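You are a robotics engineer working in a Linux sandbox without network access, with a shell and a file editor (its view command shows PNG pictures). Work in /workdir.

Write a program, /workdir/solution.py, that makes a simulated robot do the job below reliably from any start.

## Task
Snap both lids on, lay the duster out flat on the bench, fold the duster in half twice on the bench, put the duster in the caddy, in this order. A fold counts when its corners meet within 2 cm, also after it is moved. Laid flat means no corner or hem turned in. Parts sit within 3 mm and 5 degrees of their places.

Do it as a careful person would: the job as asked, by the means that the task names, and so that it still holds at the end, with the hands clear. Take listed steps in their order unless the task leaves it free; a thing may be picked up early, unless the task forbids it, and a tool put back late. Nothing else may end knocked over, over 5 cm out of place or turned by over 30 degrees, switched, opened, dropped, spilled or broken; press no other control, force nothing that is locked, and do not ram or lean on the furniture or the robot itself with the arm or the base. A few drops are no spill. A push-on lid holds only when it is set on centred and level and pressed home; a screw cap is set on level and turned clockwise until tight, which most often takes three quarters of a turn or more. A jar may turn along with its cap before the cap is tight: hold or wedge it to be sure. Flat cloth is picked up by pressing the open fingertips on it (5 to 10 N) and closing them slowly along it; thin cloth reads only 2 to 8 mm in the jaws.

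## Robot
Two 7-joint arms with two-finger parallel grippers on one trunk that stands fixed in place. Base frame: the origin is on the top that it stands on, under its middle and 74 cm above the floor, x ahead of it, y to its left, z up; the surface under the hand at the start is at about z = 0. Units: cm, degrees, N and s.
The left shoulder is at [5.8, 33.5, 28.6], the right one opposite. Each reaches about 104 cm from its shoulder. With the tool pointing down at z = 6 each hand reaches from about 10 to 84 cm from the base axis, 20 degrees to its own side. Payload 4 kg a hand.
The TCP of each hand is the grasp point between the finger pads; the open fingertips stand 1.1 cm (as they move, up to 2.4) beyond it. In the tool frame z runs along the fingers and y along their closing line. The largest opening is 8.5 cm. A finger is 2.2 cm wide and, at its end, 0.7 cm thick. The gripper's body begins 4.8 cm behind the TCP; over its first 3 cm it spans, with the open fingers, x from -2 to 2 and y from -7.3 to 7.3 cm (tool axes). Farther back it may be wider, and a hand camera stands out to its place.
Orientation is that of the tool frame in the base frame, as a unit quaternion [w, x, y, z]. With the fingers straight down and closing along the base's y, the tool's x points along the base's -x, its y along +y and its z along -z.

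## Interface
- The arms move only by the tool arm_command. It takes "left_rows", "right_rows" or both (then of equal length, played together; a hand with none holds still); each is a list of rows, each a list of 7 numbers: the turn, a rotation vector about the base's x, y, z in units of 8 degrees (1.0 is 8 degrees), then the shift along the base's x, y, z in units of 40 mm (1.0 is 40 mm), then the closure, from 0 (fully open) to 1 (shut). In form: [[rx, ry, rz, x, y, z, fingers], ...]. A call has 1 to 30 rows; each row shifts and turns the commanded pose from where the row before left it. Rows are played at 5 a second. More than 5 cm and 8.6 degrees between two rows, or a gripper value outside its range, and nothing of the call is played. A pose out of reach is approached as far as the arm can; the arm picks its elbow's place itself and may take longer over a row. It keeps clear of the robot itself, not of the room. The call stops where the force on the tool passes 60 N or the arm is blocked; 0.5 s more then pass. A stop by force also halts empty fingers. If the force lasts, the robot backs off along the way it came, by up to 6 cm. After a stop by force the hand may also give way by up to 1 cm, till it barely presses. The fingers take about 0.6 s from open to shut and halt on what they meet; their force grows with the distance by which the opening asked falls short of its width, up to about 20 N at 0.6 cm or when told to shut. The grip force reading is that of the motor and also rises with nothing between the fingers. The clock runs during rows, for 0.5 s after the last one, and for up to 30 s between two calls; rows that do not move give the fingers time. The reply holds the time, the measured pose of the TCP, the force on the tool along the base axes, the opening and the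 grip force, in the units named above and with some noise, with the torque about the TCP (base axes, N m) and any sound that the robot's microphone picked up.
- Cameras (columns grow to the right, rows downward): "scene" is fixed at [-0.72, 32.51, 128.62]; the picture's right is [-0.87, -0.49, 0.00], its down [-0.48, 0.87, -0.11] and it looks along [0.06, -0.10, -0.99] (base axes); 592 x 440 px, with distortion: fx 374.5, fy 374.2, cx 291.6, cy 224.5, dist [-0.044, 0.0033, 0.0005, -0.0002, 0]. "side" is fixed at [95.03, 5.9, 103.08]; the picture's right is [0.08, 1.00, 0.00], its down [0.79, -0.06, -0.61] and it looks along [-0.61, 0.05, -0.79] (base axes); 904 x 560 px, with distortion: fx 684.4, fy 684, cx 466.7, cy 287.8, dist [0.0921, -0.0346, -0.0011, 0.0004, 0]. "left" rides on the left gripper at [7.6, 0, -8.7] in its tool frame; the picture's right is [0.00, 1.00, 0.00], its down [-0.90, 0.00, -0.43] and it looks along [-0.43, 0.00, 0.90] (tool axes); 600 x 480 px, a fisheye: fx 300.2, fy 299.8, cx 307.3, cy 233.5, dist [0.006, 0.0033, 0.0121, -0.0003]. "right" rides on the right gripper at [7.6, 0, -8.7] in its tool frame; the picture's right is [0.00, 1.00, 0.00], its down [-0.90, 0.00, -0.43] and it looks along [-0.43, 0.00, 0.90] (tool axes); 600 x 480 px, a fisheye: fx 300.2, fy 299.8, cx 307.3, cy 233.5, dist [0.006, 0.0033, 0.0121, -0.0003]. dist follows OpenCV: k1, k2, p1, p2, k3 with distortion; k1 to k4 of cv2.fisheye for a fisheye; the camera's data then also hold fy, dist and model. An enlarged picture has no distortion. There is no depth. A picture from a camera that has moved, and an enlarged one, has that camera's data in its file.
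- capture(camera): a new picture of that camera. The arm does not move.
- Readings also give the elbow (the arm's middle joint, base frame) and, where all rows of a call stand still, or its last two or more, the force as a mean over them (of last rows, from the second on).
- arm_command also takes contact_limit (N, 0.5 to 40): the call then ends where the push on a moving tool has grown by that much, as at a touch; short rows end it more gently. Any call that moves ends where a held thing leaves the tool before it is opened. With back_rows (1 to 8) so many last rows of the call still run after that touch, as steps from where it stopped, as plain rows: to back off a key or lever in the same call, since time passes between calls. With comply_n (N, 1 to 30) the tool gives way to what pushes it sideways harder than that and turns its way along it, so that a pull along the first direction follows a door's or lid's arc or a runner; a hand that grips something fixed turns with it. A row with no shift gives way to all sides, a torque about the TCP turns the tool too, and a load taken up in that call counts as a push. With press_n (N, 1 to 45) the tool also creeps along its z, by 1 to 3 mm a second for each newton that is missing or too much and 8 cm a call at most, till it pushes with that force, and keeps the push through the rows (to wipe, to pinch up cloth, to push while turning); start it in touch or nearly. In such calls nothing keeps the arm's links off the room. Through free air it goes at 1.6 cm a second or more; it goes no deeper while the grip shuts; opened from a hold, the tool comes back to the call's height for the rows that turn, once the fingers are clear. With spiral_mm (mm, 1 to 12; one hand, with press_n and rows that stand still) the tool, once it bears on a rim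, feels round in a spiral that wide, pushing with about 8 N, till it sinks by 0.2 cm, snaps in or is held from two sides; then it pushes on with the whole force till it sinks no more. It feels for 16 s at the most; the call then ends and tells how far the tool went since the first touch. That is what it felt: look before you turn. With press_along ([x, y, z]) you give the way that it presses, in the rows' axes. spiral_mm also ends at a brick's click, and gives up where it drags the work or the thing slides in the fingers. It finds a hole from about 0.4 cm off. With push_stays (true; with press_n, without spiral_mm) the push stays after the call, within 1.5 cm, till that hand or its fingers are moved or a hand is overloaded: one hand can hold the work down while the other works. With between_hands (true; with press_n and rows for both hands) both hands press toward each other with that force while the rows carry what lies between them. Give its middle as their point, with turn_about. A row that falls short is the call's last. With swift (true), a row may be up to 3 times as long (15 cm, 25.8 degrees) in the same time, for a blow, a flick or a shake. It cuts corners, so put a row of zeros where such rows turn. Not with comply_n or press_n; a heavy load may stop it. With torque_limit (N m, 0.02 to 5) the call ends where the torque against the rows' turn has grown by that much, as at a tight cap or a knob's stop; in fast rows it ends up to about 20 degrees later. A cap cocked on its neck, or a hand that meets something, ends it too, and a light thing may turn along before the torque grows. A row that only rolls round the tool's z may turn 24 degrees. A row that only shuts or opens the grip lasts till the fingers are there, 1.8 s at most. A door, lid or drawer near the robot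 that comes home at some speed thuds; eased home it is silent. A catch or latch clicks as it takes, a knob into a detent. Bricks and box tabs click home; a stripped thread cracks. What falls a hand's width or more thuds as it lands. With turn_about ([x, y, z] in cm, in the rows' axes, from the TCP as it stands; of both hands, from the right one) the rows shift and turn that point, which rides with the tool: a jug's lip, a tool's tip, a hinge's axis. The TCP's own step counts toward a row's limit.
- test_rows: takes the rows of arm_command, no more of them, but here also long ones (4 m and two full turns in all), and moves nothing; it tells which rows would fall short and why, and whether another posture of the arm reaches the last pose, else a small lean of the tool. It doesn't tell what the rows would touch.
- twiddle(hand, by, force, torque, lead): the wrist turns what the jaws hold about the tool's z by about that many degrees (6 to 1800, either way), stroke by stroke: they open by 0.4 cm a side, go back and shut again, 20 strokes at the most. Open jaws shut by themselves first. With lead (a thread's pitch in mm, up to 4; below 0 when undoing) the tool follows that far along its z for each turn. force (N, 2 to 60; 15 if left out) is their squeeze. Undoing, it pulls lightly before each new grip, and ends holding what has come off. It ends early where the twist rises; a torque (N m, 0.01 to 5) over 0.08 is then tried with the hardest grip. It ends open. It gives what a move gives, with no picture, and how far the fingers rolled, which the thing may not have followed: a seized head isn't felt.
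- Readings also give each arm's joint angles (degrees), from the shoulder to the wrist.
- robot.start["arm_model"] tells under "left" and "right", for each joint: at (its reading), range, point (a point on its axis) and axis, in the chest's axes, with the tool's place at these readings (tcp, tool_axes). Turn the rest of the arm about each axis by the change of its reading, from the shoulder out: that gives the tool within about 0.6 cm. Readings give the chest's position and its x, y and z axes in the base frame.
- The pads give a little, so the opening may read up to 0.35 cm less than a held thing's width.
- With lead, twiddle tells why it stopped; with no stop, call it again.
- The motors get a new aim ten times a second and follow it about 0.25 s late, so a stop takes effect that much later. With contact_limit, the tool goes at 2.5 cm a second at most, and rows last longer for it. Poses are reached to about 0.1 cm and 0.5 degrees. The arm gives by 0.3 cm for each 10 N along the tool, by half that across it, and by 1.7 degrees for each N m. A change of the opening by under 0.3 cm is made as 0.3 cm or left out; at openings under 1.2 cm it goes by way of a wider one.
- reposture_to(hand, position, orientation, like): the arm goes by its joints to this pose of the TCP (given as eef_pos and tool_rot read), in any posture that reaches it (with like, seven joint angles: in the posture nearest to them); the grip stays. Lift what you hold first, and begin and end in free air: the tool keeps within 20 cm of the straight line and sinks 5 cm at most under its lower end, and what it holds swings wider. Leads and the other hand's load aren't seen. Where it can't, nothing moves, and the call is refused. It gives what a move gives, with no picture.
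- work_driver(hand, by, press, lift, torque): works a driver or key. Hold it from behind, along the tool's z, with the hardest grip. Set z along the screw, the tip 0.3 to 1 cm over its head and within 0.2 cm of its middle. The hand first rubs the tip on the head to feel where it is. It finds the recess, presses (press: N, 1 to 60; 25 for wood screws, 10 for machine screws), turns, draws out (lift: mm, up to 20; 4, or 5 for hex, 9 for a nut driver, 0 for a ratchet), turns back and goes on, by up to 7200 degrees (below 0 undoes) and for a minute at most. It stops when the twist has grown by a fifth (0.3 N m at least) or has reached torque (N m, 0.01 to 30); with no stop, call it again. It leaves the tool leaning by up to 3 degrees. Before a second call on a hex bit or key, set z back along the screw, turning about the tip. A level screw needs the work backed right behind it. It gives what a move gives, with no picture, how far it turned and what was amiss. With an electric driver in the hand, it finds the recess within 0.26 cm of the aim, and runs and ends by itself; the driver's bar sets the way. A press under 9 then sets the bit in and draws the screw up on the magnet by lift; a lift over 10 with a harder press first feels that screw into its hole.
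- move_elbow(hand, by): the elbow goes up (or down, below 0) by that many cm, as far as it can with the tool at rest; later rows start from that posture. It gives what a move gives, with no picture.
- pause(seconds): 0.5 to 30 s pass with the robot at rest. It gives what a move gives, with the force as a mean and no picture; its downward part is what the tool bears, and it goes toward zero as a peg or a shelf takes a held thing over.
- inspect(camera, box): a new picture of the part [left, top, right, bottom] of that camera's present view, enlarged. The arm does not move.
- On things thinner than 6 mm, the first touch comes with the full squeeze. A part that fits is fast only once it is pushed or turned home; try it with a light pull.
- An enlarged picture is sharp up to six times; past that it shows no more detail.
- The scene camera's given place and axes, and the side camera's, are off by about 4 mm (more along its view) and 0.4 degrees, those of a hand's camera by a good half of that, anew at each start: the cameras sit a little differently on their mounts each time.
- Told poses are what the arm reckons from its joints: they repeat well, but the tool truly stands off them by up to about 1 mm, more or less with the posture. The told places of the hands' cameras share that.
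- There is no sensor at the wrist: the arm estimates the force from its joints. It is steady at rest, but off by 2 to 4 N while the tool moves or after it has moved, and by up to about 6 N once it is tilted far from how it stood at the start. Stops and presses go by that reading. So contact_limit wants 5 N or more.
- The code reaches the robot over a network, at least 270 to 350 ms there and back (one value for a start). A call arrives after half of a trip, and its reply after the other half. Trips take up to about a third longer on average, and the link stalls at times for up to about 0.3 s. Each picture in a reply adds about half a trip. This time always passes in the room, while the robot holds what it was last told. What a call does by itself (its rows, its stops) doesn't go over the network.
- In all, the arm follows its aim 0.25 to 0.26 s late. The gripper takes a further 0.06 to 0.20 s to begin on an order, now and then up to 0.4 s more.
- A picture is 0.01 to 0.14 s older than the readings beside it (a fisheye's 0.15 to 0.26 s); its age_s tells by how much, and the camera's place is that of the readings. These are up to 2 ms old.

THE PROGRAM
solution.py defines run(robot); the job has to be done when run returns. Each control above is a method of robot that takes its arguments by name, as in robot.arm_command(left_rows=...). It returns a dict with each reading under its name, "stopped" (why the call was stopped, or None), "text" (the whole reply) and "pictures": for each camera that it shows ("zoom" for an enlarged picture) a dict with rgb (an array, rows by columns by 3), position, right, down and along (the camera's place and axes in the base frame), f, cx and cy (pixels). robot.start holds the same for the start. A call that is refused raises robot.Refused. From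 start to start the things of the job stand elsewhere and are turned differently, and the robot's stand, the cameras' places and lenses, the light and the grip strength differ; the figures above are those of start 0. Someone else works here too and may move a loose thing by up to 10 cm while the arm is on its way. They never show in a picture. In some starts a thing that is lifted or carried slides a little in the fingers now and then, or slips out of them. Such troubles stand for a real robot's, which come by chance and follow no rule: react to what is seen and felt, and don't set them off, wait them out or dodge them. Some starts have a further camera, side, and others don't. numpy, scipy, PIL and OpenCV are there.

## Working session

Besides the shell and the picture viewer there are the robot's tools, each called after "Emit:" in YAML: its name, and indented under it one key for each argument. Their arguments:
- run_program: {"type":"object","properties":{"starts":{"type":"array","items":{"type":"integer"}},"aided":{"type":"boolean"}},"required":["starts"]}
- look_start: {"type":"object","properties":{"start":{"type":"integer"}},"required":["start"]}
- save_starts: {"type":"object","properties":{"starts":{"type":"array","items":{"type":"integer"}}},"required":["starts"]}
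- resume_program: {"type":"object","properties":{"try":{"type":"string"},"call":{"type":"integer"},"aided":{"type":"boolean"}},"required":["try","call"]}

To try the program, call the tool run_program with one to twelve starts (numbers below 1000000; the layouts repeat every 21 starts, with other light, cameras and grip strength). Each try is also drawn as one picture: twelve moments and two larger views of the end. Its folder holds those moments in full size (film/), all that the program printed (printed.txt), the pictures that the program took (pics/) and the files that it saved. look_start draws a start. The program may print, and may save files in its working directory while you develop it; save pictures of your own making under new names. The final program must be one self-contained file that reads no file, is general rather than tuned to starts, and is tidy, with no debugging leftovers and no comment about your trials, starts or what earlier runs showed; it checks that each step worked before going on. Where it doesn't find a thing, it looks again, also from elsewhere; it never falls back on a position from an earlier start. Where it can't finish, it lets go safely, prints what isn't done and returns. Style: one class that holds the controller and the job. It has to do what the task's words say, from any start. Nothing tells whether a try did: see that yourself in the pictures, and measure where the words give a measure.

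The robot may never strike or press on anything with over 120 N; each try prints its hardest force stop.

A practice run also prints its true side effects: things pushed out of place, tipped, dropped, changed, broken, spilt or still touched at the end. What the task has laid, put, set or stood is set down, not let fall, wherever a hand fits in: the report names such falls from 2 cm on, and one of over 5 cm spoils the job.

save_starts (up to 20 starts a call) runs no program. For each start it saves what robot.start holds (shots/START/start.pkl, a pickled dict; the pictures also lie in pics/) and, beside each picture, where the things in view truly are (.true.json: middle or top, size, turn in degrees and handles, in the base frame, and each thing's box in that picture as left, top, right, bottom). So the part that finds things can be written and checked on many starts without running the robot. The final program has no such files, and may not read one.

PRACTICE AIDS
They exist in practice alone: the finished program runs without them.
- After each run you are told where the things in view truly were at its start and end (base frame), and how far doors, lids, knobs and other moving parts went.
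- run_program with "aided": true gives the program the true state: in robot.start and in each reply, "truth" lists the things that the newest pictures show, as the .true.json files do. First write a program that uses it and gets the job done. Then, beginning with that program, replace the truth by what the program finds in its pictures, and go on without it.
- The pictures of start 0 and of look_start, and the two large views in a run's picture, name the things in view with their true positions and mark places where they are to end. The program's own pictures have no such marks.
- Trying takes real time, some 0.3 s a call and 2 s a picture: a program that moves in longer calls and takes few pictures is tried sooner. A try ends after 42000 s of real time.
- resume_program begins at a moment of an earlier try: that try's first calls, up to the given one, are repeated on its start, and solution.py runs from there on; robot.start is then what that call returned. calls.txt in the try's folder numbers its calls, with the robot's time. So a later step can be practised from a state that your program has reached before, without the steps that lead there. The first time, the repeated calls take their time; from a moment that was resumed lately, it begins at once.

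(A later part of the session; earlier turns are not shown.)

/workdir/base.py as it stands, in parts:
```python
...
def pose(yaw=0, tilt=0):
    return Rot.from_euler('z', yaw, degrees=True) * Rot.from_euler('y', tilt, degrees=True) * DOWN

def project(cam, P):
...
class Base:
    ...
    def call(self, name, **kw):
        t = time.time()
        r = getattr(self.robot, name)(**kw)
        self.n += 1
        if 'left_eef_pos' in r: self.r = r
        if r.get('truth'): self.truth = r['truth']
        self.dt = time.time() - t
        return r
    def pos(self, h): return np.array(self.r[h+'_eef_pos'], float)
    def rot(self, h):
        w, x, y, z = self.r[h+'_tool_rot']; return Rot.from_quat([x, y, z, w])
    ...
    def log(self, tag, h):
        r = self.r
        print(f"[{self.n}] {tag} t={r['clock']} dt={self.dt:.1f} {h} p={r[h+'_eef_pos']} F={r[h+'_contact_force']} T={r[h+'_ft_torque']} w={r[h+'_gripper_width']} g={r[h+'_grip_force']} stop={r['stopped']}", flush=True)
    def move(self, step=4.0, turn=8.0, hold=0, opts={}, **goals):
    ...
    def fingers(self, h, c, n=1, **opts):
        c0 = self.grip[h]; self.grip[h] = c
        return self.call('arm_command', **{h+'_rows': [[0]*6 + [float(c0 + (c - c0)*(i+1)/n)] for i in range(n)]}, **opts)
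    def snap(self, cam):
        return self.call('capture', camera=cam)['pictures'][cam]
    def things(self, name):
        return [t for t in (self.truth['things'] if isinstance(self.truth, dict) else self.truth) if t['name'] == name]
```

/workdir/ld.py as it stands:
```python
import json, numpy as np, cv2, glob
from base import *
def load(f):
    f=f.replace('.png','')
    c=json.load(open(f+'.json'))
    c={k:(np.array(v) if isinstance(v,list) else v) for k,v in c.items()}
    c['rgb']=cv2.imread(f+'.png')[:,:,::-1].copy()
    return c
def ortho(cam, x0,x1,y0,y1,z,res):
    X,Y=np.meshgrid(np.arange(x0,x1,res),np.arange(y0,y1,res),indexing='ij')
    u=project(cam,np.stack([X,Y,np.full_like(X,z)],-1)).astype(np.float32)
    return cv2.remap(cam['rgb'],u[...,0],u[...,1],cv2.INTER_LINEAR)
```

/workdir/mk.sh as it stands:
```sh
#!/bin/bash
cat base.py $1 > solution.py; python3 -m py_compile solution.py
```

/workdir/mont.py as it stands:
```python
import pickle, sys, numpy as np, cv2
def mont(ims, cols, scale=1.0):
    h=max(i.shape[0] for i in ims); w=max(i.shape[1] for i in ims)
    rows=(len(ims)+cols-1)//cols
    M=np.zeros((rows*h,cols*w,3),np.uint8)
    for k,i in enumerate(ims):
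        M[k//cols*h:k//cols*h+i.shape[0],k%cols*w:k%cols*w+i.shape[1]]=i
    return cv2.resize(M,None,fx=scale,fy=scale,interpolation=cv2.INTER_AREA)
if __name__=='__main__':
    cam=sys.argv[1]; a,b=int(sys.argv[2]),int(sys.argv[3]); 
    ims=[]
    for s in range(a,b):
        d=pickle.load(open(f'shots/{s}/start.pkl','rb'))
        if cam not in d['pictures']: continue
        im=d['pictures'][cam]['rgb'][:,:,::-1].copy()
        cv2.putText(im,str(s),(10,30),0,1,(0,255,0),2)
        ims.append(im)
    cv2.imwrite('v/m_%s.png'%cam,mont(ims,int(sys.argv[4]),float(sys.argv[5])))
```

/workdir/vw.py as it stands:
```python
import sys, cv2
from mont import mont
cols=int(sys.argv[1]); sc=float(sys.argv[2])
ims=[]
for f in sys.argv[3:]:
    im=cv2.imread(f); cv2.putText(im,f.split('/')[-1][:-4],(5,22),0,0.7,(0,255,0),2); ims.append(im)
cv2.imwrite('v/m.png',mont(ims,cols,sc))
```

View /workdir/v/m.png

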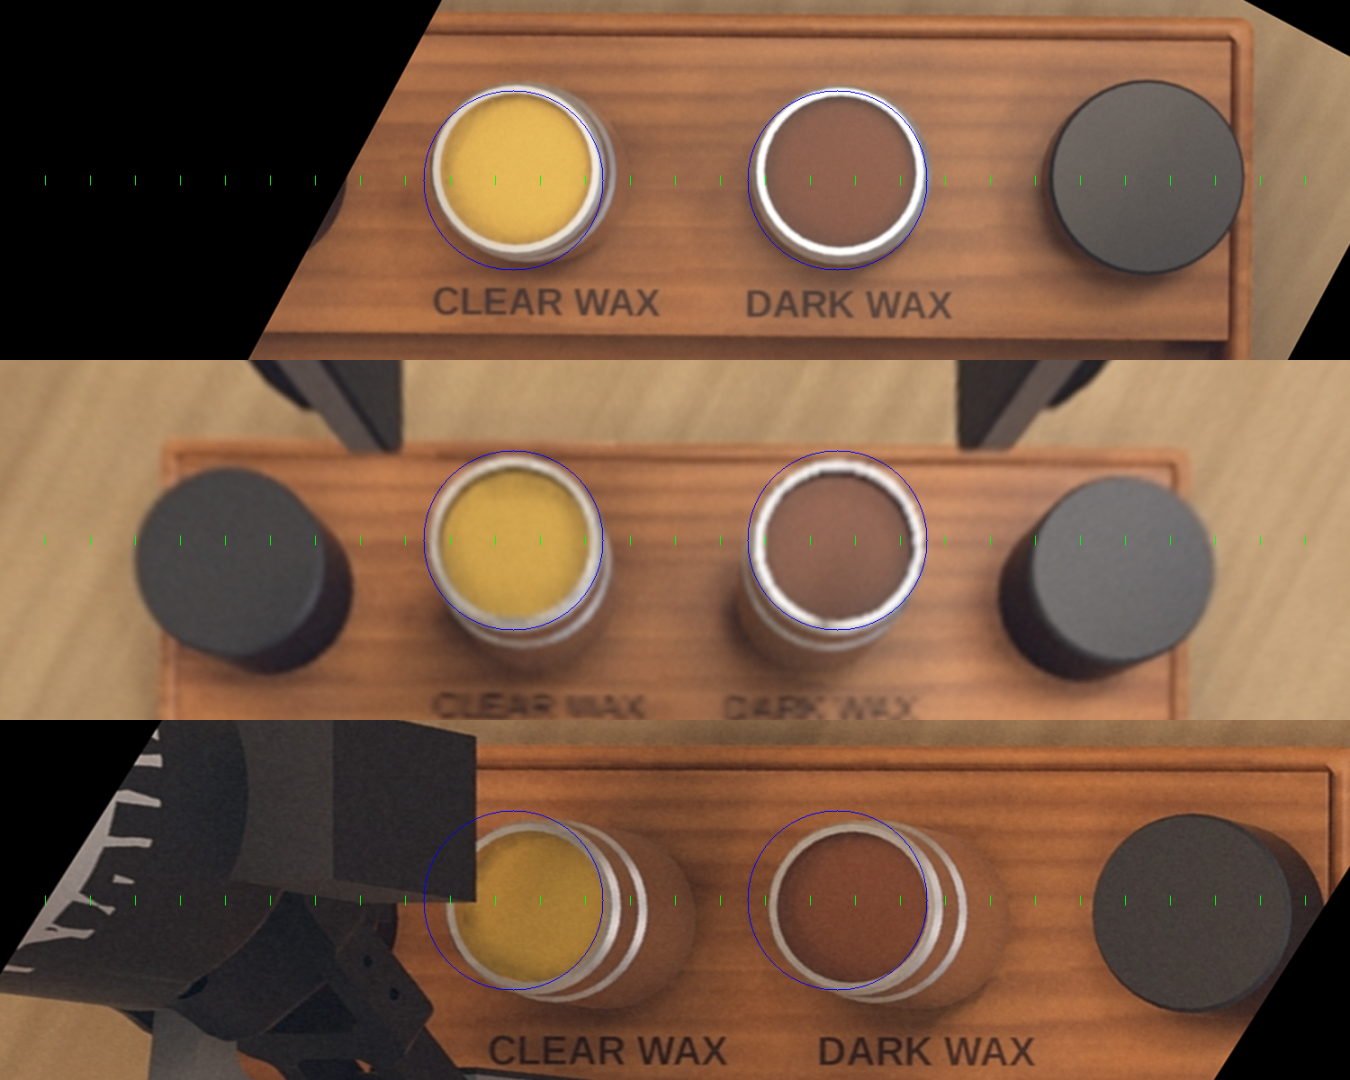

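```bash
cd /workdir; cat >> base.py <<'E'
    def extra(self, r=None):
        r = r or self.r
        ls = [l for l in r['text'].split('\n') if not l.startswith(('left_', 'right_', 'chest', 'clock', 'right joints', 'left joints'))]
        if ls: print('     >>', ' | '.join(ls), flush=True)
    def zoom(self, cam, c, P, half):
        u = project(c, P)
        return self.call('inspect', camera=cam, box=[int(u[0]-half),int(u[1]-half*0.62),int(u[0]+half),int(u[1]+half*0.62)])['pictures']['zoom']
E
cat > e2.py <<'E'
def run(robot):
    b = Base(robot); h='right'
    L = b.things('pot lid')
    lids = [np.array(t['centre']) for t in L]; yaw=L[0]['yaw']
    mid = (lids[0]+lids[1])/2
    side = robot.start['pictures']['side']
    R = pose(yaw)
    for k, lid in enumerate(lids):
        pot = mid + (lid-mid)*3.6/10.6
        b.grip[h]=0.25
        b.move(right=([lid[0], lid[1], 10], R)); b.log('over',h)
        b.move(right=([lid[0], lid[1], 4.9], R), step=2); b.log('down',h)
        b.fingers(h,0.6); b.log('grip',h); b.extra()
        b.snap('right')
        b.move(right=([lid[0], lid[1], 8.5], R), step=2); b.log('up',h)
        b.move(right=([pot[0], pot[1], 8.0], R), step=2); b.log('over pot',h)
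        b.snap('right'); print(b.things('pot lid'))
        b.zoom('side', side, [pot[0],pot[1],5], 75)
        b.move(right=([pot[0], pot[1], 5.0], R), step=0.15, opts=dict(contact_limit=6)); b.log('touch',h); b.extra()
        b.snap('right'); print(b.things('pot lid'))
        for f in (10,20,30,40):
            b.call('arm_command', right_rows=[[0,0,0,0,0,0,b.grip[h]]]*6, press_n=f); b.log(f'press {f}',h); b.extra()
            print(b.things('pot lid'))
        b.fingers(h,0.25); b.log('open',h)
        b.move(right=([pot[0], pot[1], 12], R), step=2); b.log('up',h)
        b.snap('right'); print(b.things('pot lid'))
    b.zoom('side', side, [mid[0],mid[1],5], 75)
E
./mk.sh e2.py
```

```text
(no output)
```

Emit:
run_program:
  starts: [0]
  aided: true

```text
start 0: the program ran to its end; ended at 51 s after 35 calls; force stops 0; side effects: none; picture: runs/004_start0/film.png
truly, at the start (base frame, cm): pot lid middle [20.3, -20.7, 3.0], turned 28.0 degrees; pot lid middle [39.1, -10.8, 3.0], turned 28.0 degrees; duster middle [29.8, 3.9, 2.4], its own corners [[34.2, 11.5, 0.1], [39.7, 2.2, 0.1], [26.8, 6.6, 5.6], [25.2, 14.1, 0.1]], 20% lying open; bench top [16.5, 35.0, 0.0], turned -90.0 degrees; caddy top [36.5, -28.7, 0.6], turned -152.0 degrees; yellow plug middle [35.8, 75.5, 2.1], turned 90.0 degrees; yellow lead middle [45.3, 79.3, 1.7]; caddy middle [34.8, -25.5, 2.3], turned 28.0 degrees; yellow plug middle [35.8, 83.0, 2.1], turned 90.0 degrees; red plug middle [35.8, 87.5, 2.1], turned 90.0 degrees; red lead middle [45.3, 91.2, 1.7]; red plug middle [35.8, 95.0, 2.1], turned 90.0 degrees
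truly, at the end (base frame, cm): pot lid middle [20.2, -20.3, 3.0], turned 27.0 degrees; pot lid middle [33.0, -13.9, 4.8], turned 27.0 degrees; duster middle [29.8, 3.9, 2.4], its own corners [[34.2, 11.5, 0.1], [39.7, 2.2, 0.1], [26.8, 6.6, 5.6], [25.2, 14.1, 0.1]], 20% lying open; bench top [16.5, 35.0, 0.0], turned -90.0 degrees; caddy top [36.4, -28.6, 0.6], turned -153.0 degrees; caddy middle [34.7, -25.3, 2.3], turned 27.0 degrees; yellow plug middle [35.8, 75.5, 2.1], turned 90.0 degrees; yellow lead middle [45.3, 79.3, 1.7]; yellow plug middle [35.8, 83.0, 2.1], turned 90.0 degrees; red plug middle [35.8, 87.5, 2.1], turned 90.0 degrees; red lead middle [45.3, 91.2, 1.7]; red plug middle [35.8, 95.0, 2.1], turned 90.0 degrees
; the commanded pose now lies on the row's line, as far along as the tool got
     >> stopped in row 6 (right hand): the force on the tool changed by as much as was asked; the commanded pose now lies on the row's line, as far along as the tool got
[{'name': 'pot lid', 'centre': [20.1, -20.2, 3.0], 'size': [4.5, 4.5, 1.5], 'yaw': 27.0, 'tilt': 0, 'foot_top_z': [2.2, 3.7]}, {'name': 'pot lid', 'centre': [32.9, -14.1, 5.4], 'size': [4.5, 4.5, 1.5], 'yaw': 27.0, 'tilt': 0, 'foot_top_z': [4.6, 6.1]}]
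[28] press 10 t=40.5 dt=3.0 right p=[32.9, -14.05, 7.34] F=[-2.4, -2.1, 8.4] T=[0.23, -0.15, 0.1] w=4.46 g=18.8 stop=None
[{'name': 'pot lid', 'centre': [20.1, -20.2, 3.0], 'size': [4.5, 4.5, 1.5], 'yaw': 27.0, 'tilt': 0, 'foot_top_z': [2.2, 3.7]}, {'name': 'pot lid', 'centre': [32.9, -14.1, 5.3], 'size': [4.5, 4.5, 1.5], 'yaw': 27.0, 'tilt': 0, 'foot_top_z': [4.6, 6.1]}]
[29] press 20 t=42.5 dt=3.3 right p=[33.0, -14.0, 6.73] F=[-4.1, -3.4, 17.5] T=[0.4, -0.19, 0.12] w=4.54 g=19.5 stop=None
[{'name': 'pot lid', 'centre': [20.1, -20.2, 3.0], 'size': [4.5, 4.5, 1.5], 'yaw': 27.0, 'tilt': 0, 'foot_top_z': [2.2, 3.7]}, {'name': 'pot lid', 'centre': [33.0, -14.0, 5.1], 'size': [4.5, 4.5, 1.5], 'yaw': 28.0, 'tilt': 8, 'foot_top_z': [3.9, 6.2]}]
[30] press 30 t=44.5 dt=3.7 right p=[33.04, -13.84, 5.47] F=[-3.5, 0.3, 19.1] T=[0.0, -0.22, 0.12] w=4.46 g=18.6 stop=None
[{'name': 'pot lid', 'centre': [20.2, -20.3, 3.0], 'size': [4.5, 4.5, 1.5], 'yaw': 27.0, 'tilt': 0, 'foot_top_z': [2.2, 3.7]}, {'name': 'pot lid', 'centre': [33.0, -13.9, 4.8], 'size': [4.5, 4.5, 1.5], 'yaw': 27.0, 'tilt': 0, 'foot_top_z': [4.0, 5.5]}]
[31] press 40 t=46.6 dt=4.5 right p=[33.07, -13.83, 4.36] F=[-3.7, -1.0, 41.3] T=[-0.22, 0.01, -0.03] w=4.43 g=18.6 stop=None
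[{'name': 'pot lid', 'centre': [20.2, -20.3, 2.9], 'size': [4.5, 4.5, 1.5], 'yaw': 27.0, 'tilt': 0, 'foot_top_z': [2.2, 3.7]}, {'name': 'pot lid', 'centre': [33.0, -13.9, 4.8], 'size': [4.5, 4.5, 1.5], 'yaw': 27.0, 'tilt': 0, 'foot_top_z': [4.0, 5.5]}]
[32] open t=48.7 dt=3.8 right p=[33.03, -13.82, 4.37] F=[-0.7, 0.4, -0.1] T=[-0.08, -0.16, -0.09] w=6.44 g=0.0 stop=None
[33] up t=50.4 dt=1.3 right p=[32.73, -14.25, 10.47] F=[-1.7, 1.4, -2.8] T=[-0.18, -0.28, -0.03] w=6.44 g=0.1 stop=None
[{'name': 'pot lid', 'centre': [20.2, -20.3, 3.0], 'size': [4.5, 4.5, 1.5], 'yaw': 27.0, 'tilt': 0, 'foot_top_z': [2.2, 3.7]}, {'name': 'pot lid', 'centre': [33.0, -13.9, 4.8], 'size': [4.5, 4.5, 1.5], 'yaw': 27.0, 'tilt': 0, 'foot_top_z': [4.0, 5.5]}]
```

```bash
cd /workdir; d=$(ls -d runs/* | tail -1); echo $d; sed -e "s/'name': 'pot lid', //g" -e "s/'size': \[4.5, 4.5, 1.5\], //g" $d/printed.txt | cut -c1-250
```

```text
runs/004_start0
[1] over t=2.8 dt=2.0 right p=[21.1, -19.62, 10.75] F=[-1.4, -0.4, -0.8] T=[0.03, -0.22, 0.07] w=6.44 g=0.1 stop=None
[2] down t=4.0 dt=0.8 right p=[21.09, -19.66, 10.5] F=[-1.6, -1.1, -0.7] T=[0.08, -0.23, 0.15] w=6.44 g=0.1 stop=None
[3] grip t=5.4 dt=0.9 right p=[21.09, -19.66, 10.49] F=[-1.6, -1.1, -0.6] T=[0.08, -0.23, 0.15] w=3.46 g=0.2 stop=None
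[5] up t=7.0 dt=0.8 right p=[21.09, -19.67, 10.4] F=[-1.1, -1.4, -0.7] T=[0.21, -0.14, 0.08] w=3.46 g=0.0 stop=None
[6] over pot t=8.6 dt=1.1 right p=[26.5, -17.45, 7.9] F=[-1.5, 0.2, -1.2] T=[-0.04, -0.26, 0.04] w=3.46 g=0.0 stop=None
[{'centre': [20.3, -20.7, 3.0], 'yaw': 28.0, 'tilt': 0, 'foot_top_z': [2.2, 3.7]}, {'centre': [39.1, -10.8, 3.0], 'yaw': 28.0, 'tilt': 0, 'foot_top_z': [2.2, 3.7]}]
[9] touch t=12.4 dt=3.0 right p=[26.51, -17.48, 6.9] F=[-1.5, -0.2, 0.5] T=[-0.07, -0.22, 0.0] w=3.46 g=0.0 stop=stopped in row 10 (right hand): the force on the tool changed by as much as was asked; the commanded pose now lies on the row's line, as 
     >> stopped in row 10 (right hand): the force on the tool changed by as much as was asked; the commanded pose now lies on the row's line, as far along as the tool got
[{'centre': [20.3, -20.7, 3.0], 'yaw': 28.0, 'tilt': 0, 'foot_top_z': [2.2, 3.7]}, {'centre': [39.1, -10.8, 3.0], 'yaw': 28.0, 'tilt': 0, 'foot_top_z': [2.2, 3.7]}]
[11] press 10 t=14.9 dt=4.6 right p=[26.47, -17.41, 6.81] F=[-2.1, -0.9, 10.0] T=[-0.13, -0.06, 0.07] w=3.6 g=3.1 stop=None
[{'centre': [20.3, -20.7, 3.0], 'yaw': 28.0, 'tilt': 0, 'foot_top_z': [2.2, 3.7]}, {'centre': [39.1, -10.8, 3.0], 'yaw': 28.0, 'tilt': 0, 'foot_top_z': [2.2, 3.7]}]
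[12] press 20 t=17.7 dt=4.3 right p=[26.54, -17.44, 6.9] F=[-1.2, -0.2, -1.3] T=[0.0, -0.29, 0.01] w=3.38 g=0.1 stop=stopped in row 6 (right hand): the held thing left the tool; the commanded pose is now the measured one
     >> stopped in row 6 (right hand): the held thing left the tool; the commanded pose is now the measured one
[{'centre': [20.3, -20.7, 3.0], 'yaw': 28.0, 'tilt': 0, 'foot_top_z': [2.2, 3.7]}, {'centre': [39.1, -10.8, 3.0], 'yaw': 28.0, 'tilt': 0, 'foot_top_z': [2.2, 3.7]}]
[13] press 30 t=19.9 dt=3.4 right p=[26.6, -17.47, 6.84] F=[-3.0, -4.4, 37.6] T=[0.2, 0.08, -0.05] w=3.35 g=18.4 stop=None
[{'centre': [20.3, -20.7, 2.9], 'yaw': 28.0, 'tilt': 0, 'foot_top_z': [2.2, 3.7]}, {'centre': [39.1, -10.8, 2.9], 'yaw': 28.0, 'tilt': 0, 'foot_top_z': [2.2, 3.7]}]
[14] press 40 t=22.1 dt=4.1 right p=[26.6, -17.37, 4.05] F=[-2.4, 1.1, 15.0] T=[-0.15, -0.17, -0.04] w=8.78 g=1.2 stop=None
[{'centre': [20.3, -20.7, 2.9], 'yaw': 28.0, 'tilt': 0, 'foot_top_z': [2.2, 3.7]}, {'centre': [39.1, -10.8, 2.9], 'yaw': 28.0, 'tilt': 0, 'foot_top_z': [2.2, 3.7]}]
[15] open t=24.9 dt=4.9 right p=[26.7, -17.56, 4.32] F=[-0.4, 0.0, -0.4] T=[-0.12, -0.19, -0.05] w=6.62 g=0.1 stop=stopped in row 1 (right hand): the held thing left the tool; the commanded pose is now the measured one
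[16] up t=26.6 dt=1.3 right p=[26.54, -17.43, 12.03] F=[-1.1, -0.3, -1.5] T=[-0.03, -0.25, -0.07] w=6.44 g=0.1 stop=None
[{'centre': [20.1, -20.2, 3.0], 'yaw': 27.0, 'tilt': 0, 'foot_top_z': [2.2, 3.7]}, {'centre': [38.9, -10.5, 3.0], 'yaw': 27.0, 'tilt': 0, 'foot_top_z': [2.2, 3.7]}]
[18] over t=28.7 dt=1.2 right p=[39.07, -10.74, 9.94] F=[-1.9, -0.3, -1.2] T=[-0.05, -0.44, -0.06] w=6.44 g=0.1 stop=None
[19] down t=30.1 dt=0.9 right p=[39.08, -10.87, 4.88] F=[-1.0, -1.7, -0.2] T=[0.13, -0.29, -0.01] w=6.44 g=0.1 stop=None
[20] grip t=31.6 dt=1.5 right p=[39.09, -10.85, 4.95] F=[-1.0, -1.5, -0.3] T=[0.11, -0.29, -0.02] w=4.46 g=18.8 stop=None
[22] up t=33.3 dt=1.7 right p=[39.05, -10.77, 8.53] F=[-0.9, -0.5, -3.0] T=[0.06, -0.13, 0.06] w=4.46 g=18.6 stop=None
[23] over pot t=35.0 dt=1.9 right p=[32.89, -14.04, 7.97] F=[0.2, -0.5, -1.3] T=[0.15, -0.02, -0.02] w=4.46 g=19.0 stop=None
[{'centre': [20.1, -20.2, 3.0], 'yaw': 27.0, 'tilt': 0, 'foot_top_z': [2.2, 3.7]}, {'centre': [32.9, -14.1, 6.0], 'yaw': 27.0, 'tilt': 1, 'foot_top_z': [5.2, 6.7]}]
[26] touch t=38.0 dt=2.4 right p=[32.88, -14.07, 7.36] F=[-1.2, -0.8, 0.2] T=[0.17, -0.22, 0.08] w=4.46 g=18.5 stop=stopped in row 6 (right hand): the force on the tool changed by as much as was asked; the commanded pose now lies on the row's line, a
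     >> stopped in row 6 (right hand): the force on the tool changed by as much as was asked; the commanded pose now lies on the row's line, as far along as the tool got
[{'centre': [20.1, -20.2, 3.0], 'yaw': 27.0, 'tilt': 0, 'foot_top_z': [2.2, 3.7]}, {'centre': [32.9, -14.1, 5.4], 'yaw': 27.0, 'tilt': 0, 'foot_top_z': [4.6, 6.1]}]
[28] press 10 t=40.5 dt=3.0 right p=[32.9, -14.05, 7.34] F=[-2.4, -2.1, 8.4] T=[0.23, -0.15, 0.1] w=4.46 g=18.8 stop=None
[{'centre': [20.1, -20.2, 3.0], 'yaw': 27.0, 'tilt': 0, 'foot_top_z': [2.2, 3.7]}, {'centre': [32.9, -14.1, 5.3], 'yaw': 27.0, 'tilt': 0, 'foot_top_z': [4.6, 6.1]}]
[29] press 20 t=42.5 dt=3.3 right p=[33.0, -14.0, 6.73] F=[-4.1, -3.4, 17.5] T=[0.4, -0.19, 0.12] w=4.54 g=19.5 stop=None
[{'centre': [20.1, -20.2, 3.0], 'yaw': 27.0, 'tilt': 0, 'foot_top_z': [2.2, 3.7]}, {'centre': [33.0, -14.0, 5.1], 'yaw': 28.0, 'tilt': 8, 'foot_top_z': [3.9, 6.2]}]
[30] press 30 t=44.5 dt=3.7 right p=[33.04, -13.84, 5.47] F=[-3.5, 0.3, 19.1] T=[0.0, -0.22, 0.12] w=4.46 g=18.6 stop=None
[{'centre': [20.2, -20.3, 3.0], 'yaw': 27.0, 'tilt': 0, 'foot_top_z': [2.2, 3.7]}, {'centre': [33.0, -13.9, 4.8], 'yaw': 27.0, 'tilt': 0, 'foot_top_z': [4.0, 5.5]}]
[31] press 40 t=46.6 dt=4.5 right p=[33.07, -13.83, 4.36] F=[-3.7, -1.0, 41.3] T=[-0.22, 0.01, -0.03] w=4.43 g=18.6 stop=None
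[{'centre': [20.2, -20.3, 2.9], 'yaw': 27.0, 'tilt': 0, 'foot_top_z': [2.2, 3.7]}, {'centre': [33.0, -13.9, 4.8], 'yaw': 27.0, 'tilt': 0, 'foot_top_z': [4.0, 5.5]}]
[32] open t=48.7 dt=3.8 right p=[33.03, -13.82, 4.37] F=[-0.7, 0.4, -0.1] T=[-0.08, -0.16, -0.09] w=6.44 g=0.0 stop=None
[33] up t=50.4 dt=1.3 right p=[32.73, -14.25, 10.47] F=[-1.7, 1.4, -2.8] T=[-0.18, -0.28, -0.03] w=6.44 g=0.1 stop=None
[{'centre': [20.2, -20.3, 3.0], 'yaw': 27.0, 'tilt': 0, 'foot_top_z': [2.2, 3.7]}, {'centre': [33.0, -13.9, 4.8], 'yaw': 27.0, 'tilt': 0, 'foot_top_z': [4.0, 5.5]}]
```

```bash
cd /workdir; cat >> base.py <<'E'
    def du(self, tag=''):
        t = self.things('duster')
        if t: t = t[0]; print('   DUSTER', tag, 'c', t['centre'], 'own', t['own_corners'], 'open', t['lies_open'], 'top', t['top_z'], {k: v for k, v in t.items() if k not in ('name','centre','corners','own_corners','lies_open','top_z','box')}, flush=True)
        return t
    def test(self, h, p, R):
        dp = np.asarray(p, float) - self.pos(h); dr = (R*self.rot(h).inv()).as_rotvec(degrees=True)
        return self.call('test_rows', **{h+'_rows': [[*map(float, dr/8), *map(float, dp/4), 0.0]]})['text']
E
cat > e3.py <<'E'
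def run(robot):
    b = Base(robot); h='right'
    side = b.snap('side')
    for yaw in (28, -62, 118, -152):
        print(yaw, b.test(h, [20.2,-20.3,4.8], pose(yaw)))
    b.fingers(h, 1.0)
    b.move(right=([33.0,-13.9,9.5], None)); b.log('over', h)
    b.move(right=([33.0,-13.9,6], None), step=0.2, opts=dict(contact_limit=6)); b.log('touch',h)
    for f in (10,25,35,45):
        b.call('arm_command', right_rows=[[0,0,0,0,0,0,b.grip[h]]]*8, press_n=f); b.log(f'press {f}',h); b.extra()
        print(b.things('pot lid')[1])
    b.move(right=([33.0,-13.9,18], None)); b.log('up', h)
    b.zoom('side', side, [31,-15,5], 75)
    d = b.du()
    c = np.array(d['own_corners'][1])
    b.grip[h] = 0.4
    b.move(right=([c[0]-1.5, c[1], 15], pose(0))); b.log('over corner', h)
    b.move(right=([c[0]-1.5, c[1], 4], pose(0))); b.log('down', h)
    b.snap('right')
    b.move(right=([c[0]-1.5, c[1], 1], None), step=0.2, opts=dict(contact_limit=6)); b.log('touch',h)
    b.fingers(h, 1.0, n=8, press_n=7); b.log('pinch', h); b.extra()
    b.snap('right')
    b.move(right=([c[0]-1.5, c[1], 15], None)); b.log('up', h)
    b.snap('right'); b.du()
    b.move(right=([35, 15, 52], None)); b.log('up', h)
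    b.call('pause', seconds=2); b.log('pause', h)
    b.snap('side'); b.du()
    b.snap('right'); b.snap('scene')
E
./mk.sh e3.py
```

```text
(no output)
```

Emit:
resume_program:
  try: "runs/004_start0"
  call: 34
  aided: true

```text
start 0: the program ran to its end; ended at 102 s after 27 calls; force stops 0; side effects: duster is still touched; picture: runs/005_start0/film.png
truly, at the start (base frame, cm): pot lid middle [20.3, -20.7, 3.0], turned 28.0 degrees; pot lid middle [39.1, -10.8, 3.0], turned 28.0 degrees; duster middle [29.8, 3.9, 2.4], its own corners [[34.2, 11.5, 0.1], [39.7, 2.2, 0.1], [26.8, 6.6, 5.6], [25.2, 14.1, 0.1]], 20% lying open; bench top [16.5, 35.0, 0.0], turned -90.0 degrees; caddy top [36.5, -28.7, 0.6], turned -152.0 degrees; yellow plug middle [35.8, 75.5, 2.1], turned 90.0 degrees; yellow lead middle [45.3, 79.3, 1.7]; caddy middle [34.8, -25.5, 2.3], turned 28.0 degrees; yellow plug middle [35.8, 83.0, 2.1], turned 90.0 degrees; red plug middle [35.8, 87.5, 2.1], turned 90.0 degrees; red lead middle [45.3, 91.2, 1.7]; red plug middle [35.8, 95.0, 2.1], turned 90.0 degrees
truly, at the end (base frame, cm): pot lid middle [20.3, -20.3, 3.0], turned 27.0 degrees; pot lid middle [33.0, -13.9, 4.7], turned 27.0 degrees; duster middle [33.6, 13.4, 25.8], its own corners [[33.8, 10.9, 18.9], [36.6, 12.5, 43.3], [33.8, 10.5, 17.4], [29.7, 16.8, 6.2]], 16% lying open; bench top [16.5, 35.0, 0.0], turned -90.0 degrees; caddy top [36.4, -28.5, 0.6], turned -153.0 degrees; yellow plug middle [35.8, 75.5, 2.1], turned 90.0 degrees; yellow lead middle [45.3, 79.3, 1.7]; yellow plug middle [35.8, 83.0, 2.1], turned 90.0 degrees; red plug middle [35.8, 87.5, 2.1], turned 90.0 degrees; red lead middle [45.3, 91.2, 1.7]; red plug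 middle [35.8, 95.0, 2.1], turned 90.0 degrees
.04, -13.89, 7.91] F=[-2.9, -1.5, 10.2] T=[0.08, -0.39, 0.06] w=0.0 g=10.1 stop=None
{'name': 'pot lid', 'centre': [33.0, -13.9, 4.8], 'size': [4.5, 4.5, 1.5], 'yaw': 27.0, 'tilt': 0, 'foot_top_z': [4.0, 5.5]}
[10] press 25 t=63.5 dt=3.8 right p=[32.99, -13.93, 7.78] F=[-4.7, -2.7, 24.1] T=[-0.04, -0.2, 0.06] w=0.0 g=10.3 stop=None
     >> heard: snap
{'name': 'pot lid', 'centre': [33.0, -13.9, 4.7], 'size': [4.5, 4.5, 1.5], 'yaw': 27.0, 'tilt': 0, 'foot_top_z': [3.9, 5.4]}
[11] press 35 t=65.9 dt=3.3 right p=[33.0, -13.92, 7.77] F=[-6.3, -4.1, 34.9] T=[-0.07, -0.15, 0.04] w=0.0 g=10.4 stop=None
{'name': 'pot lid', 'centre': [33.0, -13.9, 4.7], 'size': [4.5, 4.5, 1.5], 'yaw': 27.0, 'tilt': 0, 'foot_top_z': [3.9, 5.4]}
[12] press 45 t=68.3 dt=3.4 right p=[33.01, -13.9, 7.77] F=[-7.7, -5.4, 45.5] T=[-0.13, -0.1, 0.02] w=0.0 g=9.9 stop=None
{'name': 'pot lid', 'centre': [33.0, -13.9, 4.7], 'size': [4.5, 4.5, 1.5], 'yaw': 27.0, 'tilt': 0, 'foot_top_z': [3.9, 5.4]}
[13] up t=69.8 dt=1.6 right p=[33.07, -13.89, 16.36] F=[-1.7, -1.1, -1.9] T=[0.18, -0.31, -0.03] w=0.0 g=16.3 stop=None
   DUSTER  c [29.8, 3.9, 2.4] own [[34.2, 11.5, 0.1], [39.7, 2.2, 0.1], [26.8, 6.6, 5.6], [25.2, 14.1, 0.1]] open 0.2 top 7.6 {}
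[15] over corner t=72.9 dt=1.9 right p=[38.19, 2.11, 15.0] F=[-1.3, -0.2, -1.1] T=[-0.03, -0.22, -0.06] w=5.15 g=0.0 stop=None
[16] down t=74.3 dt=1.8 right p=[38.16, 2.18, 3.94] F=[-0.4, -0.6, -0.1] T=[0.05, -0.2, -0.12] w=5.15 g=0.0 stop=None
[18] touch t=78.1 dt=10.3 right p=[38.21, 2.31, 2.16] F=[-1.3, -0.5, 0.6] T=[0.08, -0.15, -0.03] w=5.15 g=0.2 stop=stopped in row 12 (right hand): the force on the tool changed by as much as was asked; the commanded pose now lies on the row's line, as far along as the tool got
[19] pinch t=91.0 dt=40.6 right p=[38.29, 2.25, 2.4] F=[-0.1, -1.4, 6.6] T=[0.02, 0.05, -0.01] w=0.36 g=2.3 stop=None
[21] up t=93.9 dt=10.7 right p=[38.05, 2.28, 14.46] F=[-0.9, -1.0, -0.9] T=[0.14, -0.2, -0.17] w=0.25 g=19.6 stop=None
   DUSTER  c [30.1, 3.0, 3.7] own [[39.0, 13.1, 0.1], [39.1, 2.2, 13.1], [19.9, 3.1, 0.1], [24.2, 13.5, 0.1]] open 0.29 top 15.0 {}
[23] up t=98.0 dt=16.1 right p=[35.63, 12.57, 44.73] F=[-1.8, -1.2, -1.8] T=[0.15, -0.35, -0.07] w=0.25 g=19.8 stop=None
[24] pause t=100.8 dt=10.4 right p=[35.63, 12.57, 44.73] F=[-1.8, -1.2, -1.9] T=[0.14, -0.35, -0.06] w=0.25 g=20.0 stop=None
   DUSTER  c [33.6, 13.5, 25.8] own [[33.7, 10.7, 19.0], [36.6, 12.5, 43.3], [33.8, 10.3, 17.4], [29.7, 16.9, 6.2]] open 0.15 top 45.2 {}
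```

```bash
cd /workdir; d=$(ls -d runs/* | tail -1); echo $d; cut -c1-330 $d/printed.txt | head -24; ls $d/pics | grep png
```

```text
runs/005_start0
28 right hand would fall short: row 1 (row 1: joint 4 at its end (1 is at the shoulder); short by 3.5 cm and 0.0 degrees; no clear posture reaches the last pose from here; it does with the tool turned by [-14.0, 4.0, 0.0] degrees about the base axes)
-62 right hand would fall short: row 1 (row 1: joint 4 at its end (1 is at the shoulder); short by 3.5 cm and 20.0 degrees; no clear posture reaches the last pose from here; it does with the tool turned by [-7.0, 13.0, 0.0] degrees about the base axes)
118 right hand would fall short: row 1 (row 1: joint 4 at its end (1 is at the shoulder); short by 2.9 cm and 16.0 degrees; no clear posture reaches the last pose from here; it does with the tool turned by [-13.0, -7.0, 0.0] degrees about the base axes)
-152 right hand would fall short: row 1 (row 1: joint 4 at its end (1 is at the shoulder); short by 3.1 cm and 35.0 degrees; no clear posture reaches the last pose from here; it does with the tool turned by [-14.0, 4.0, 0.0] degrees about the base axes)
[7] over t=55.5 dt=0.9 right p=[33.0, -13.86, 9.42] F=[-1.3, 0.0, -0.4] T=[0.05, -0.44, 0.03] w=0.0 g=15.8 stop=None
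[8] touch t=58.5 dt=2.9 right p=[33.0, -13.9, 7.94] F=[-1.3, -0.1, 0.4] T=[0.08, -0.43, 0.06] w=0.0 g=10.1 stop=stopped in row 11 (right hand): the force on the tool changed by as much as was asked; the commanded pose now lies on the row's line, as far along as the tool got
[9] press 10 t=60.9 dt=3.2 right p=[33.04, -13.89, 7.91] F=[-2.9, -1.5, 10.2] T=[0.08, -0.39, 0.06] w=0.0 g=10.1 stop=None
{'name': 'pot lid', 'centre': [33.0, -13.9, 4.8], 'size': [4.5, 4.5, 1.5], 'yaw': 27.0, 'tilt': 0, 'foot_top_z': [4.0, 5.5]}
[10] press 25 t=63.5 dt=3.8 right p=[32.99, -13.93, 7.78] F=[-4.7, -2.7, 24.1] T=[-0.04, -0.2, 0.06] w=0.0 g=10.3 stop=None
     >> heard: snap
{'name': 'pot lid', 'centre': [33.0, -13.9, 4.7], 'size': [4.5, 4.5, 1.5], 'yaw': 27.0, 'tilt': 0, 'foot_top_z': [3.9, 5.4]}
[11] press 35 t=65.9 dt=3.3 right p=[33.0, -13.92, 7.77] F=[-6.3, -4.1, 34.9] T=[-0.07, -0.15, 0.04] w=0.0 g=10.4 stop=None
{'name': 'pot lid', 'centre': [33.0, -13.9, 4.7], 'size': [4.5, 4.5, 1.5], 'yaw': 27.0, 'tilt': 0, 'foot_top_z': [3.9, 5.4]}
[12] press 45 t=68.3 dt=3.4 right p=[33.01, -13.9, 7.77] F=[-7.7, -5.4, 45.5] T=[-0.13, -0.1, 0.02] w=0.0 g=9.9 stop=None
{'name': 'pot lid', 'centre': [33.0, -13.9, 4.7], 'size': [4.5, 4.5, 1.5], 'yaw': 27.0, 'tilt': 0, 'foot_top_z': [3.9, 5.4]}
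[13] up t=69.8 dt=1.6 right p=[33.07, -13.89, 16.36] F=[-1.7, -1.1, -1.9] T=[0.18, -0.31, -0.03] w=0.0 g=16.3 stop=None
   DUSTER  c [29.8, 3.9, 2.4] own [[34.2, 11.5, 0.1], [39.7, 2.2, 0.1], [26.8, 6.6, 5.6], [25.2, 14.1, 0.1]] open 0.2 top 7.6 {}
[15] over corner t=72.9 dt=1.9 right p=[38.19, 2.11, 15.0] F=[-1.3, -0.2, -1.1] T=[-0.03, -0.22, -0.06] w=5.15 g=0.0 stop=None
[16] down t=74.3 dt=1.8 right p=[38.16, 2.18, 3.94] F=[-0.4, -0.6, -0.1] T=[0.05, -0.2, -0.12] w=5.15 g=0.0 stop=None
[18] touch t=78.1 dt=10.3 right p=[38.21, 2.31, 2.16] F=[-1.3, -0.5, 0.6] T=[0.08, -0.15, -0.03] w=5.15 g=0.2 stop=stopped in row 12 (right hand): the force on the tool changed by as much as was asked; the commanded pose now lies on the row's line, as far along as the tool got
[19] pinch t=91.0 dt=40.6 right p=[38.29, 2.25, 2.4] F=[-0.1, -1.4, 6.6] T=[0.02, 0.05, -0.01] w=0.36 g=2.3 stop=None
[21] up t=93.9 dt=10.7 right p=[38.05, 2.28, 14.46] F=[-0.9, -1.0, -0.9] T=[0.14, -0.2, -0.17] w=0.25 g=19.6 stop=None
   DUSTER  c [30.1, 3.0, 3.7] own [[39.0, 13.1, 0.1], [39.1, 2.2, 13.1], [19.9, 3.1, 0.1], [24.2, 13.5, 0.1]] open 0.29 top 15.0 {}
[23] up t=98.0 dt=16.1 right p=[35.63, 12.57, 44.73] F=[-1.8, -1.2, -1.8] T=[0.15, -0.35, -0.07] w=0.25 g=19.8 stop=None
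043_right.png
044_side.png
060_zoom.png
064_right.png
069_right.png
071_right.png
075_side.png
076_right.png
077_scene.png
```

```bash
cd /workdir; p=runs/005_start0/pics; python3 vw.py 3 0.7 $p/060_zoom.png $p/064_right.png $p/069_right.png $p/071_right.png $p/075_side.png $p/076_right.png
```

```text
(no output)
```

View /workdir/v/m.png

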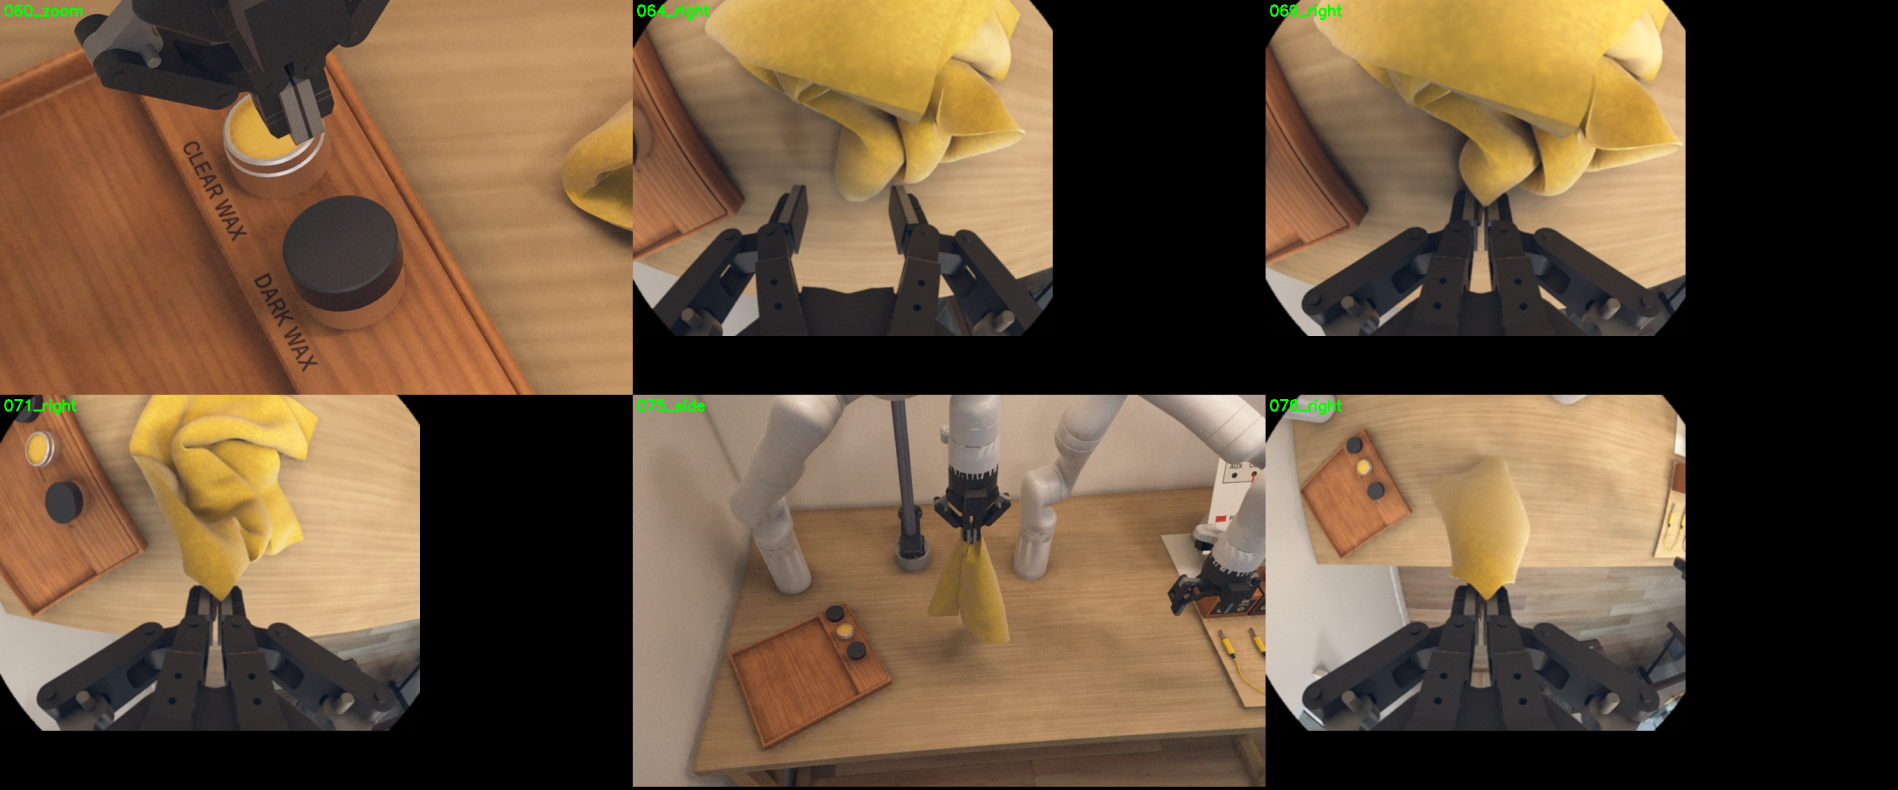

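```bash
cd /workdir; cat > t.py <<'E'
from ld import *
from mont import mont
import json
for s in range(0,40,2):
    c=load(f'shots/{s}/pics/000_right')
    T=json.load(open(f'shots/{s}/pics/000_right.true.json'))['things']
    d=[t for t in T if t['name']=='duster'][0]
    im=cv2.GaussianBlur(c['rgb'].astype(np.float32),(0,0),1)+1
    L=np.log(im)
    a=L[...,1]-L[...,2]; b=L[...,0]-L[...,1]
    def samp(P):
        u=project(c,P).round().astype(int); ok=(u[:,0]>=0)&(u[:,0]<600)&(u[:,1]>=0)&(u[:,1]<480); u=u[ok]
        return a[u[:,1],u[:,0]],b[u[:,1],u[:,0]],im[u[:,1],u[:,0],1]
    rng=np.random.default_rng(0)
    A=samp(np.array(d['centre'])+rng.uniform(-4,4,(500,3))*[1,1,0])
    B=samp(np.array([42,d['centre'][1]+22,0])+rng.uniform(-10,10,(500,3))*[1,1,0])
    cd=[t for t in T if t['name']=='caddy' and 'top' in t][0]
    C=samp(np.array(cd['top'])+rng.uniform(-7,7,(500,3))*[1,1,0])
    f=lambda v: np.percentile(v,[2,50,98]).round(2).tolist() if len(v) else None
    print(s,'cloth',f(A[0]),f(A[1]),'wood',f(B[0]),f(B[1]),np.median(B[2]).round(),'caddy',f(C[0]),f(C[1]))
E
python3 t.py
```

```text
0 cloth [0.26, 0.91, 0.96] [0.17, 0.22, 0.28] wood [0.26, 0.28, 0.3] [0.16, 0.18, 0.2] 193.0 caddy [0.4, 0.44, 0.47] [0.41, 0.44, 0.47]
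2 cloth [0.49, 0.91, 0.99] [0.24, 0.29, 0.37] wood [0.3, 0.32, 0.34] [0.21, 0.23, 0.24] 145.0 caddy [0.42, 0.47, 0.52] [0.46, 0.49, 0.53]
4 cloth [0.64, 0.99, 1.02] [0.27, 0.3, 0.36] wood [0.31, 0.34, 0.37] [0.23, 0.25, 0.28] 121.0 caddy [0.43, 0.48, 0.52] [0.48, 0.51, 0.55]
6 cloth [0.49, 0.9, 0.94] [0.22, 0.24, 0.3] wood [0.24, 0.27, 0.3] [0.17, 0.19, 0.21] 141.0 caddy [0.37, 0.41, 0.45] [0.42, 0.44, 0.48]
8 cloth [0.44, 0.71, 1.0] [0.23, 0.3, 0.36] wood [0.3, 0.32, 0.35] [0.23, 0.24, 0.26] 149.0 caddy [0.41, 0.46, 0.5] [0.47, 0.5, 0.54]
10 cloth [0.27, 0.96, 0.99] [0.25, 0.28, 0.32] wood [0.27, 0.29, 0.33] [0.21, 0.23, 0.25] 144.0 caddy [0.37, 0.43, 0.47] [0.46, 0.48, 0.51]
12 cloth [0.27, 0.71, 0.97] [0.22, 0.26, 0.31] wood [0.25, 0.28, 0.3] [0.21, 0.22, 0.23] 137.0 caddy [0.41, 0.45, 0.49] [0.46, 0.49, 0.52]
14 cloth [0.54, 0.82, 0.98] [0.24, 0.27, 0.34] wood [0.28, 0.31, 0.33] [0.2, 0.21, 0.23] 155.0 caddy [0.4, 0.45, 0.5] [0.44, 0.47, 0.51]
16 cloth [0.44, 0.74, 1.02] [0.23, 0.27, 0.34] wood [0.3, 0.33, 0.35] [0.21, 0.22, 0.24] 152.0 caddy [0.41, 0.46, 0.51] [0.44, 0.47, 0.5]
18 cloth [0.48, 0.77, 0.94] [0.21, 0.29, 0.33] wood [0.29, 0.31, 0.34] [0.2, 0.21, 0.24] 128.0 caddy [0.43, 0.46, 0.49] [0.46, 0.48, 0.51]
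20 cloth [0.27, 0.95, 1.01] [0.22, 0.26, 0.32] wood [0.28, 0.3, 0.32] [0.19, 0.2, 0.22] 150.0 caddy [0.4, 0.45, 0.49] [0.44, 0.47, 0.5]
22 cloth [0.42, 0.93, 0.99] [0.21, 0.25, 0.29] wood [0.27, 0.29, 0.32] [0.17, 0.18, 0.2] 166.0 caddy [0.39, 0.43, 0.47] [0.41, 0.43, 0.46]
24 cloth [0.25, 0.86, 0.94] [0.19, 0.25, 0.3] wood [0.23, 0.25, 0.28] [0.17, 0.19, 0.21] 147.0 caddy [0.37, 0.41, 0.46] [0.42, 0.45, 0.48]
26 cloth [0.41, 0.8, 1.06] [0.26, 0.32, 0.36] wood [0.31, 0.33, 0.37] [0.22, 0.24, 0.27] 126.0 caddy [0.45, 0.5, 0.54] [0.48, 0.51, 0.55]
28 cloth [0.38, 0.89, 0.92] [0.13, 0.16, 0.2] wood [0.22, 0.24, 0.27] [0.09, 0.11, 0.13] 169.0 caddy [0.38, 0.42, 0.46] [0.34, 0.37, 0.4]
30 cloth [0.42, 0.83, 1.02] [0.21, 0.26, 0.31] wood [0.23, 0.32, 0.36] [0.19, 0.21, 0.23] 151.0 caddy [0.45, 0.49, 0.52] [0.45, 0.47, 0.5]
32 cloth [0.45, 0.97, 0.99] [0.25, 0.27, 0.32] wood [0.28, 0.31, 0.35] [0.2, 0.22, 0.25] 169.0 caddy [0.38, 0.43, 0.47] [0.44, 0.46, 0.5]
34 cloth [0.18, 0.65, 0.98] [0.19, 0.27, 0.35] wood [0.27, 0.3, 0.34] [0.22, 0.24, 0.26] 181.0 caddy [0.4, 0.45, 0.49] [0.46, 0.49, 0.52]
36 cloth [0.38, 0.76, 1.02] [0.32, 0.36, 0.39] wood [0.35, 0.38, 0.42] [0.27, 0.3, 0.33] 141.0 caddy [0.47, 0.52, 0.57] [0.53, 0.56, 0.6]
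38 cloth [0.24, 0.92, 0.96] [0.21, 0.26, 0.31] wood [0.25, 0.28, 0.31] [0.19, 0.21, 0.24] 129.0 caddy [0.35, 0.4, 0.44] [0.44, 0.46, 0.5]
```

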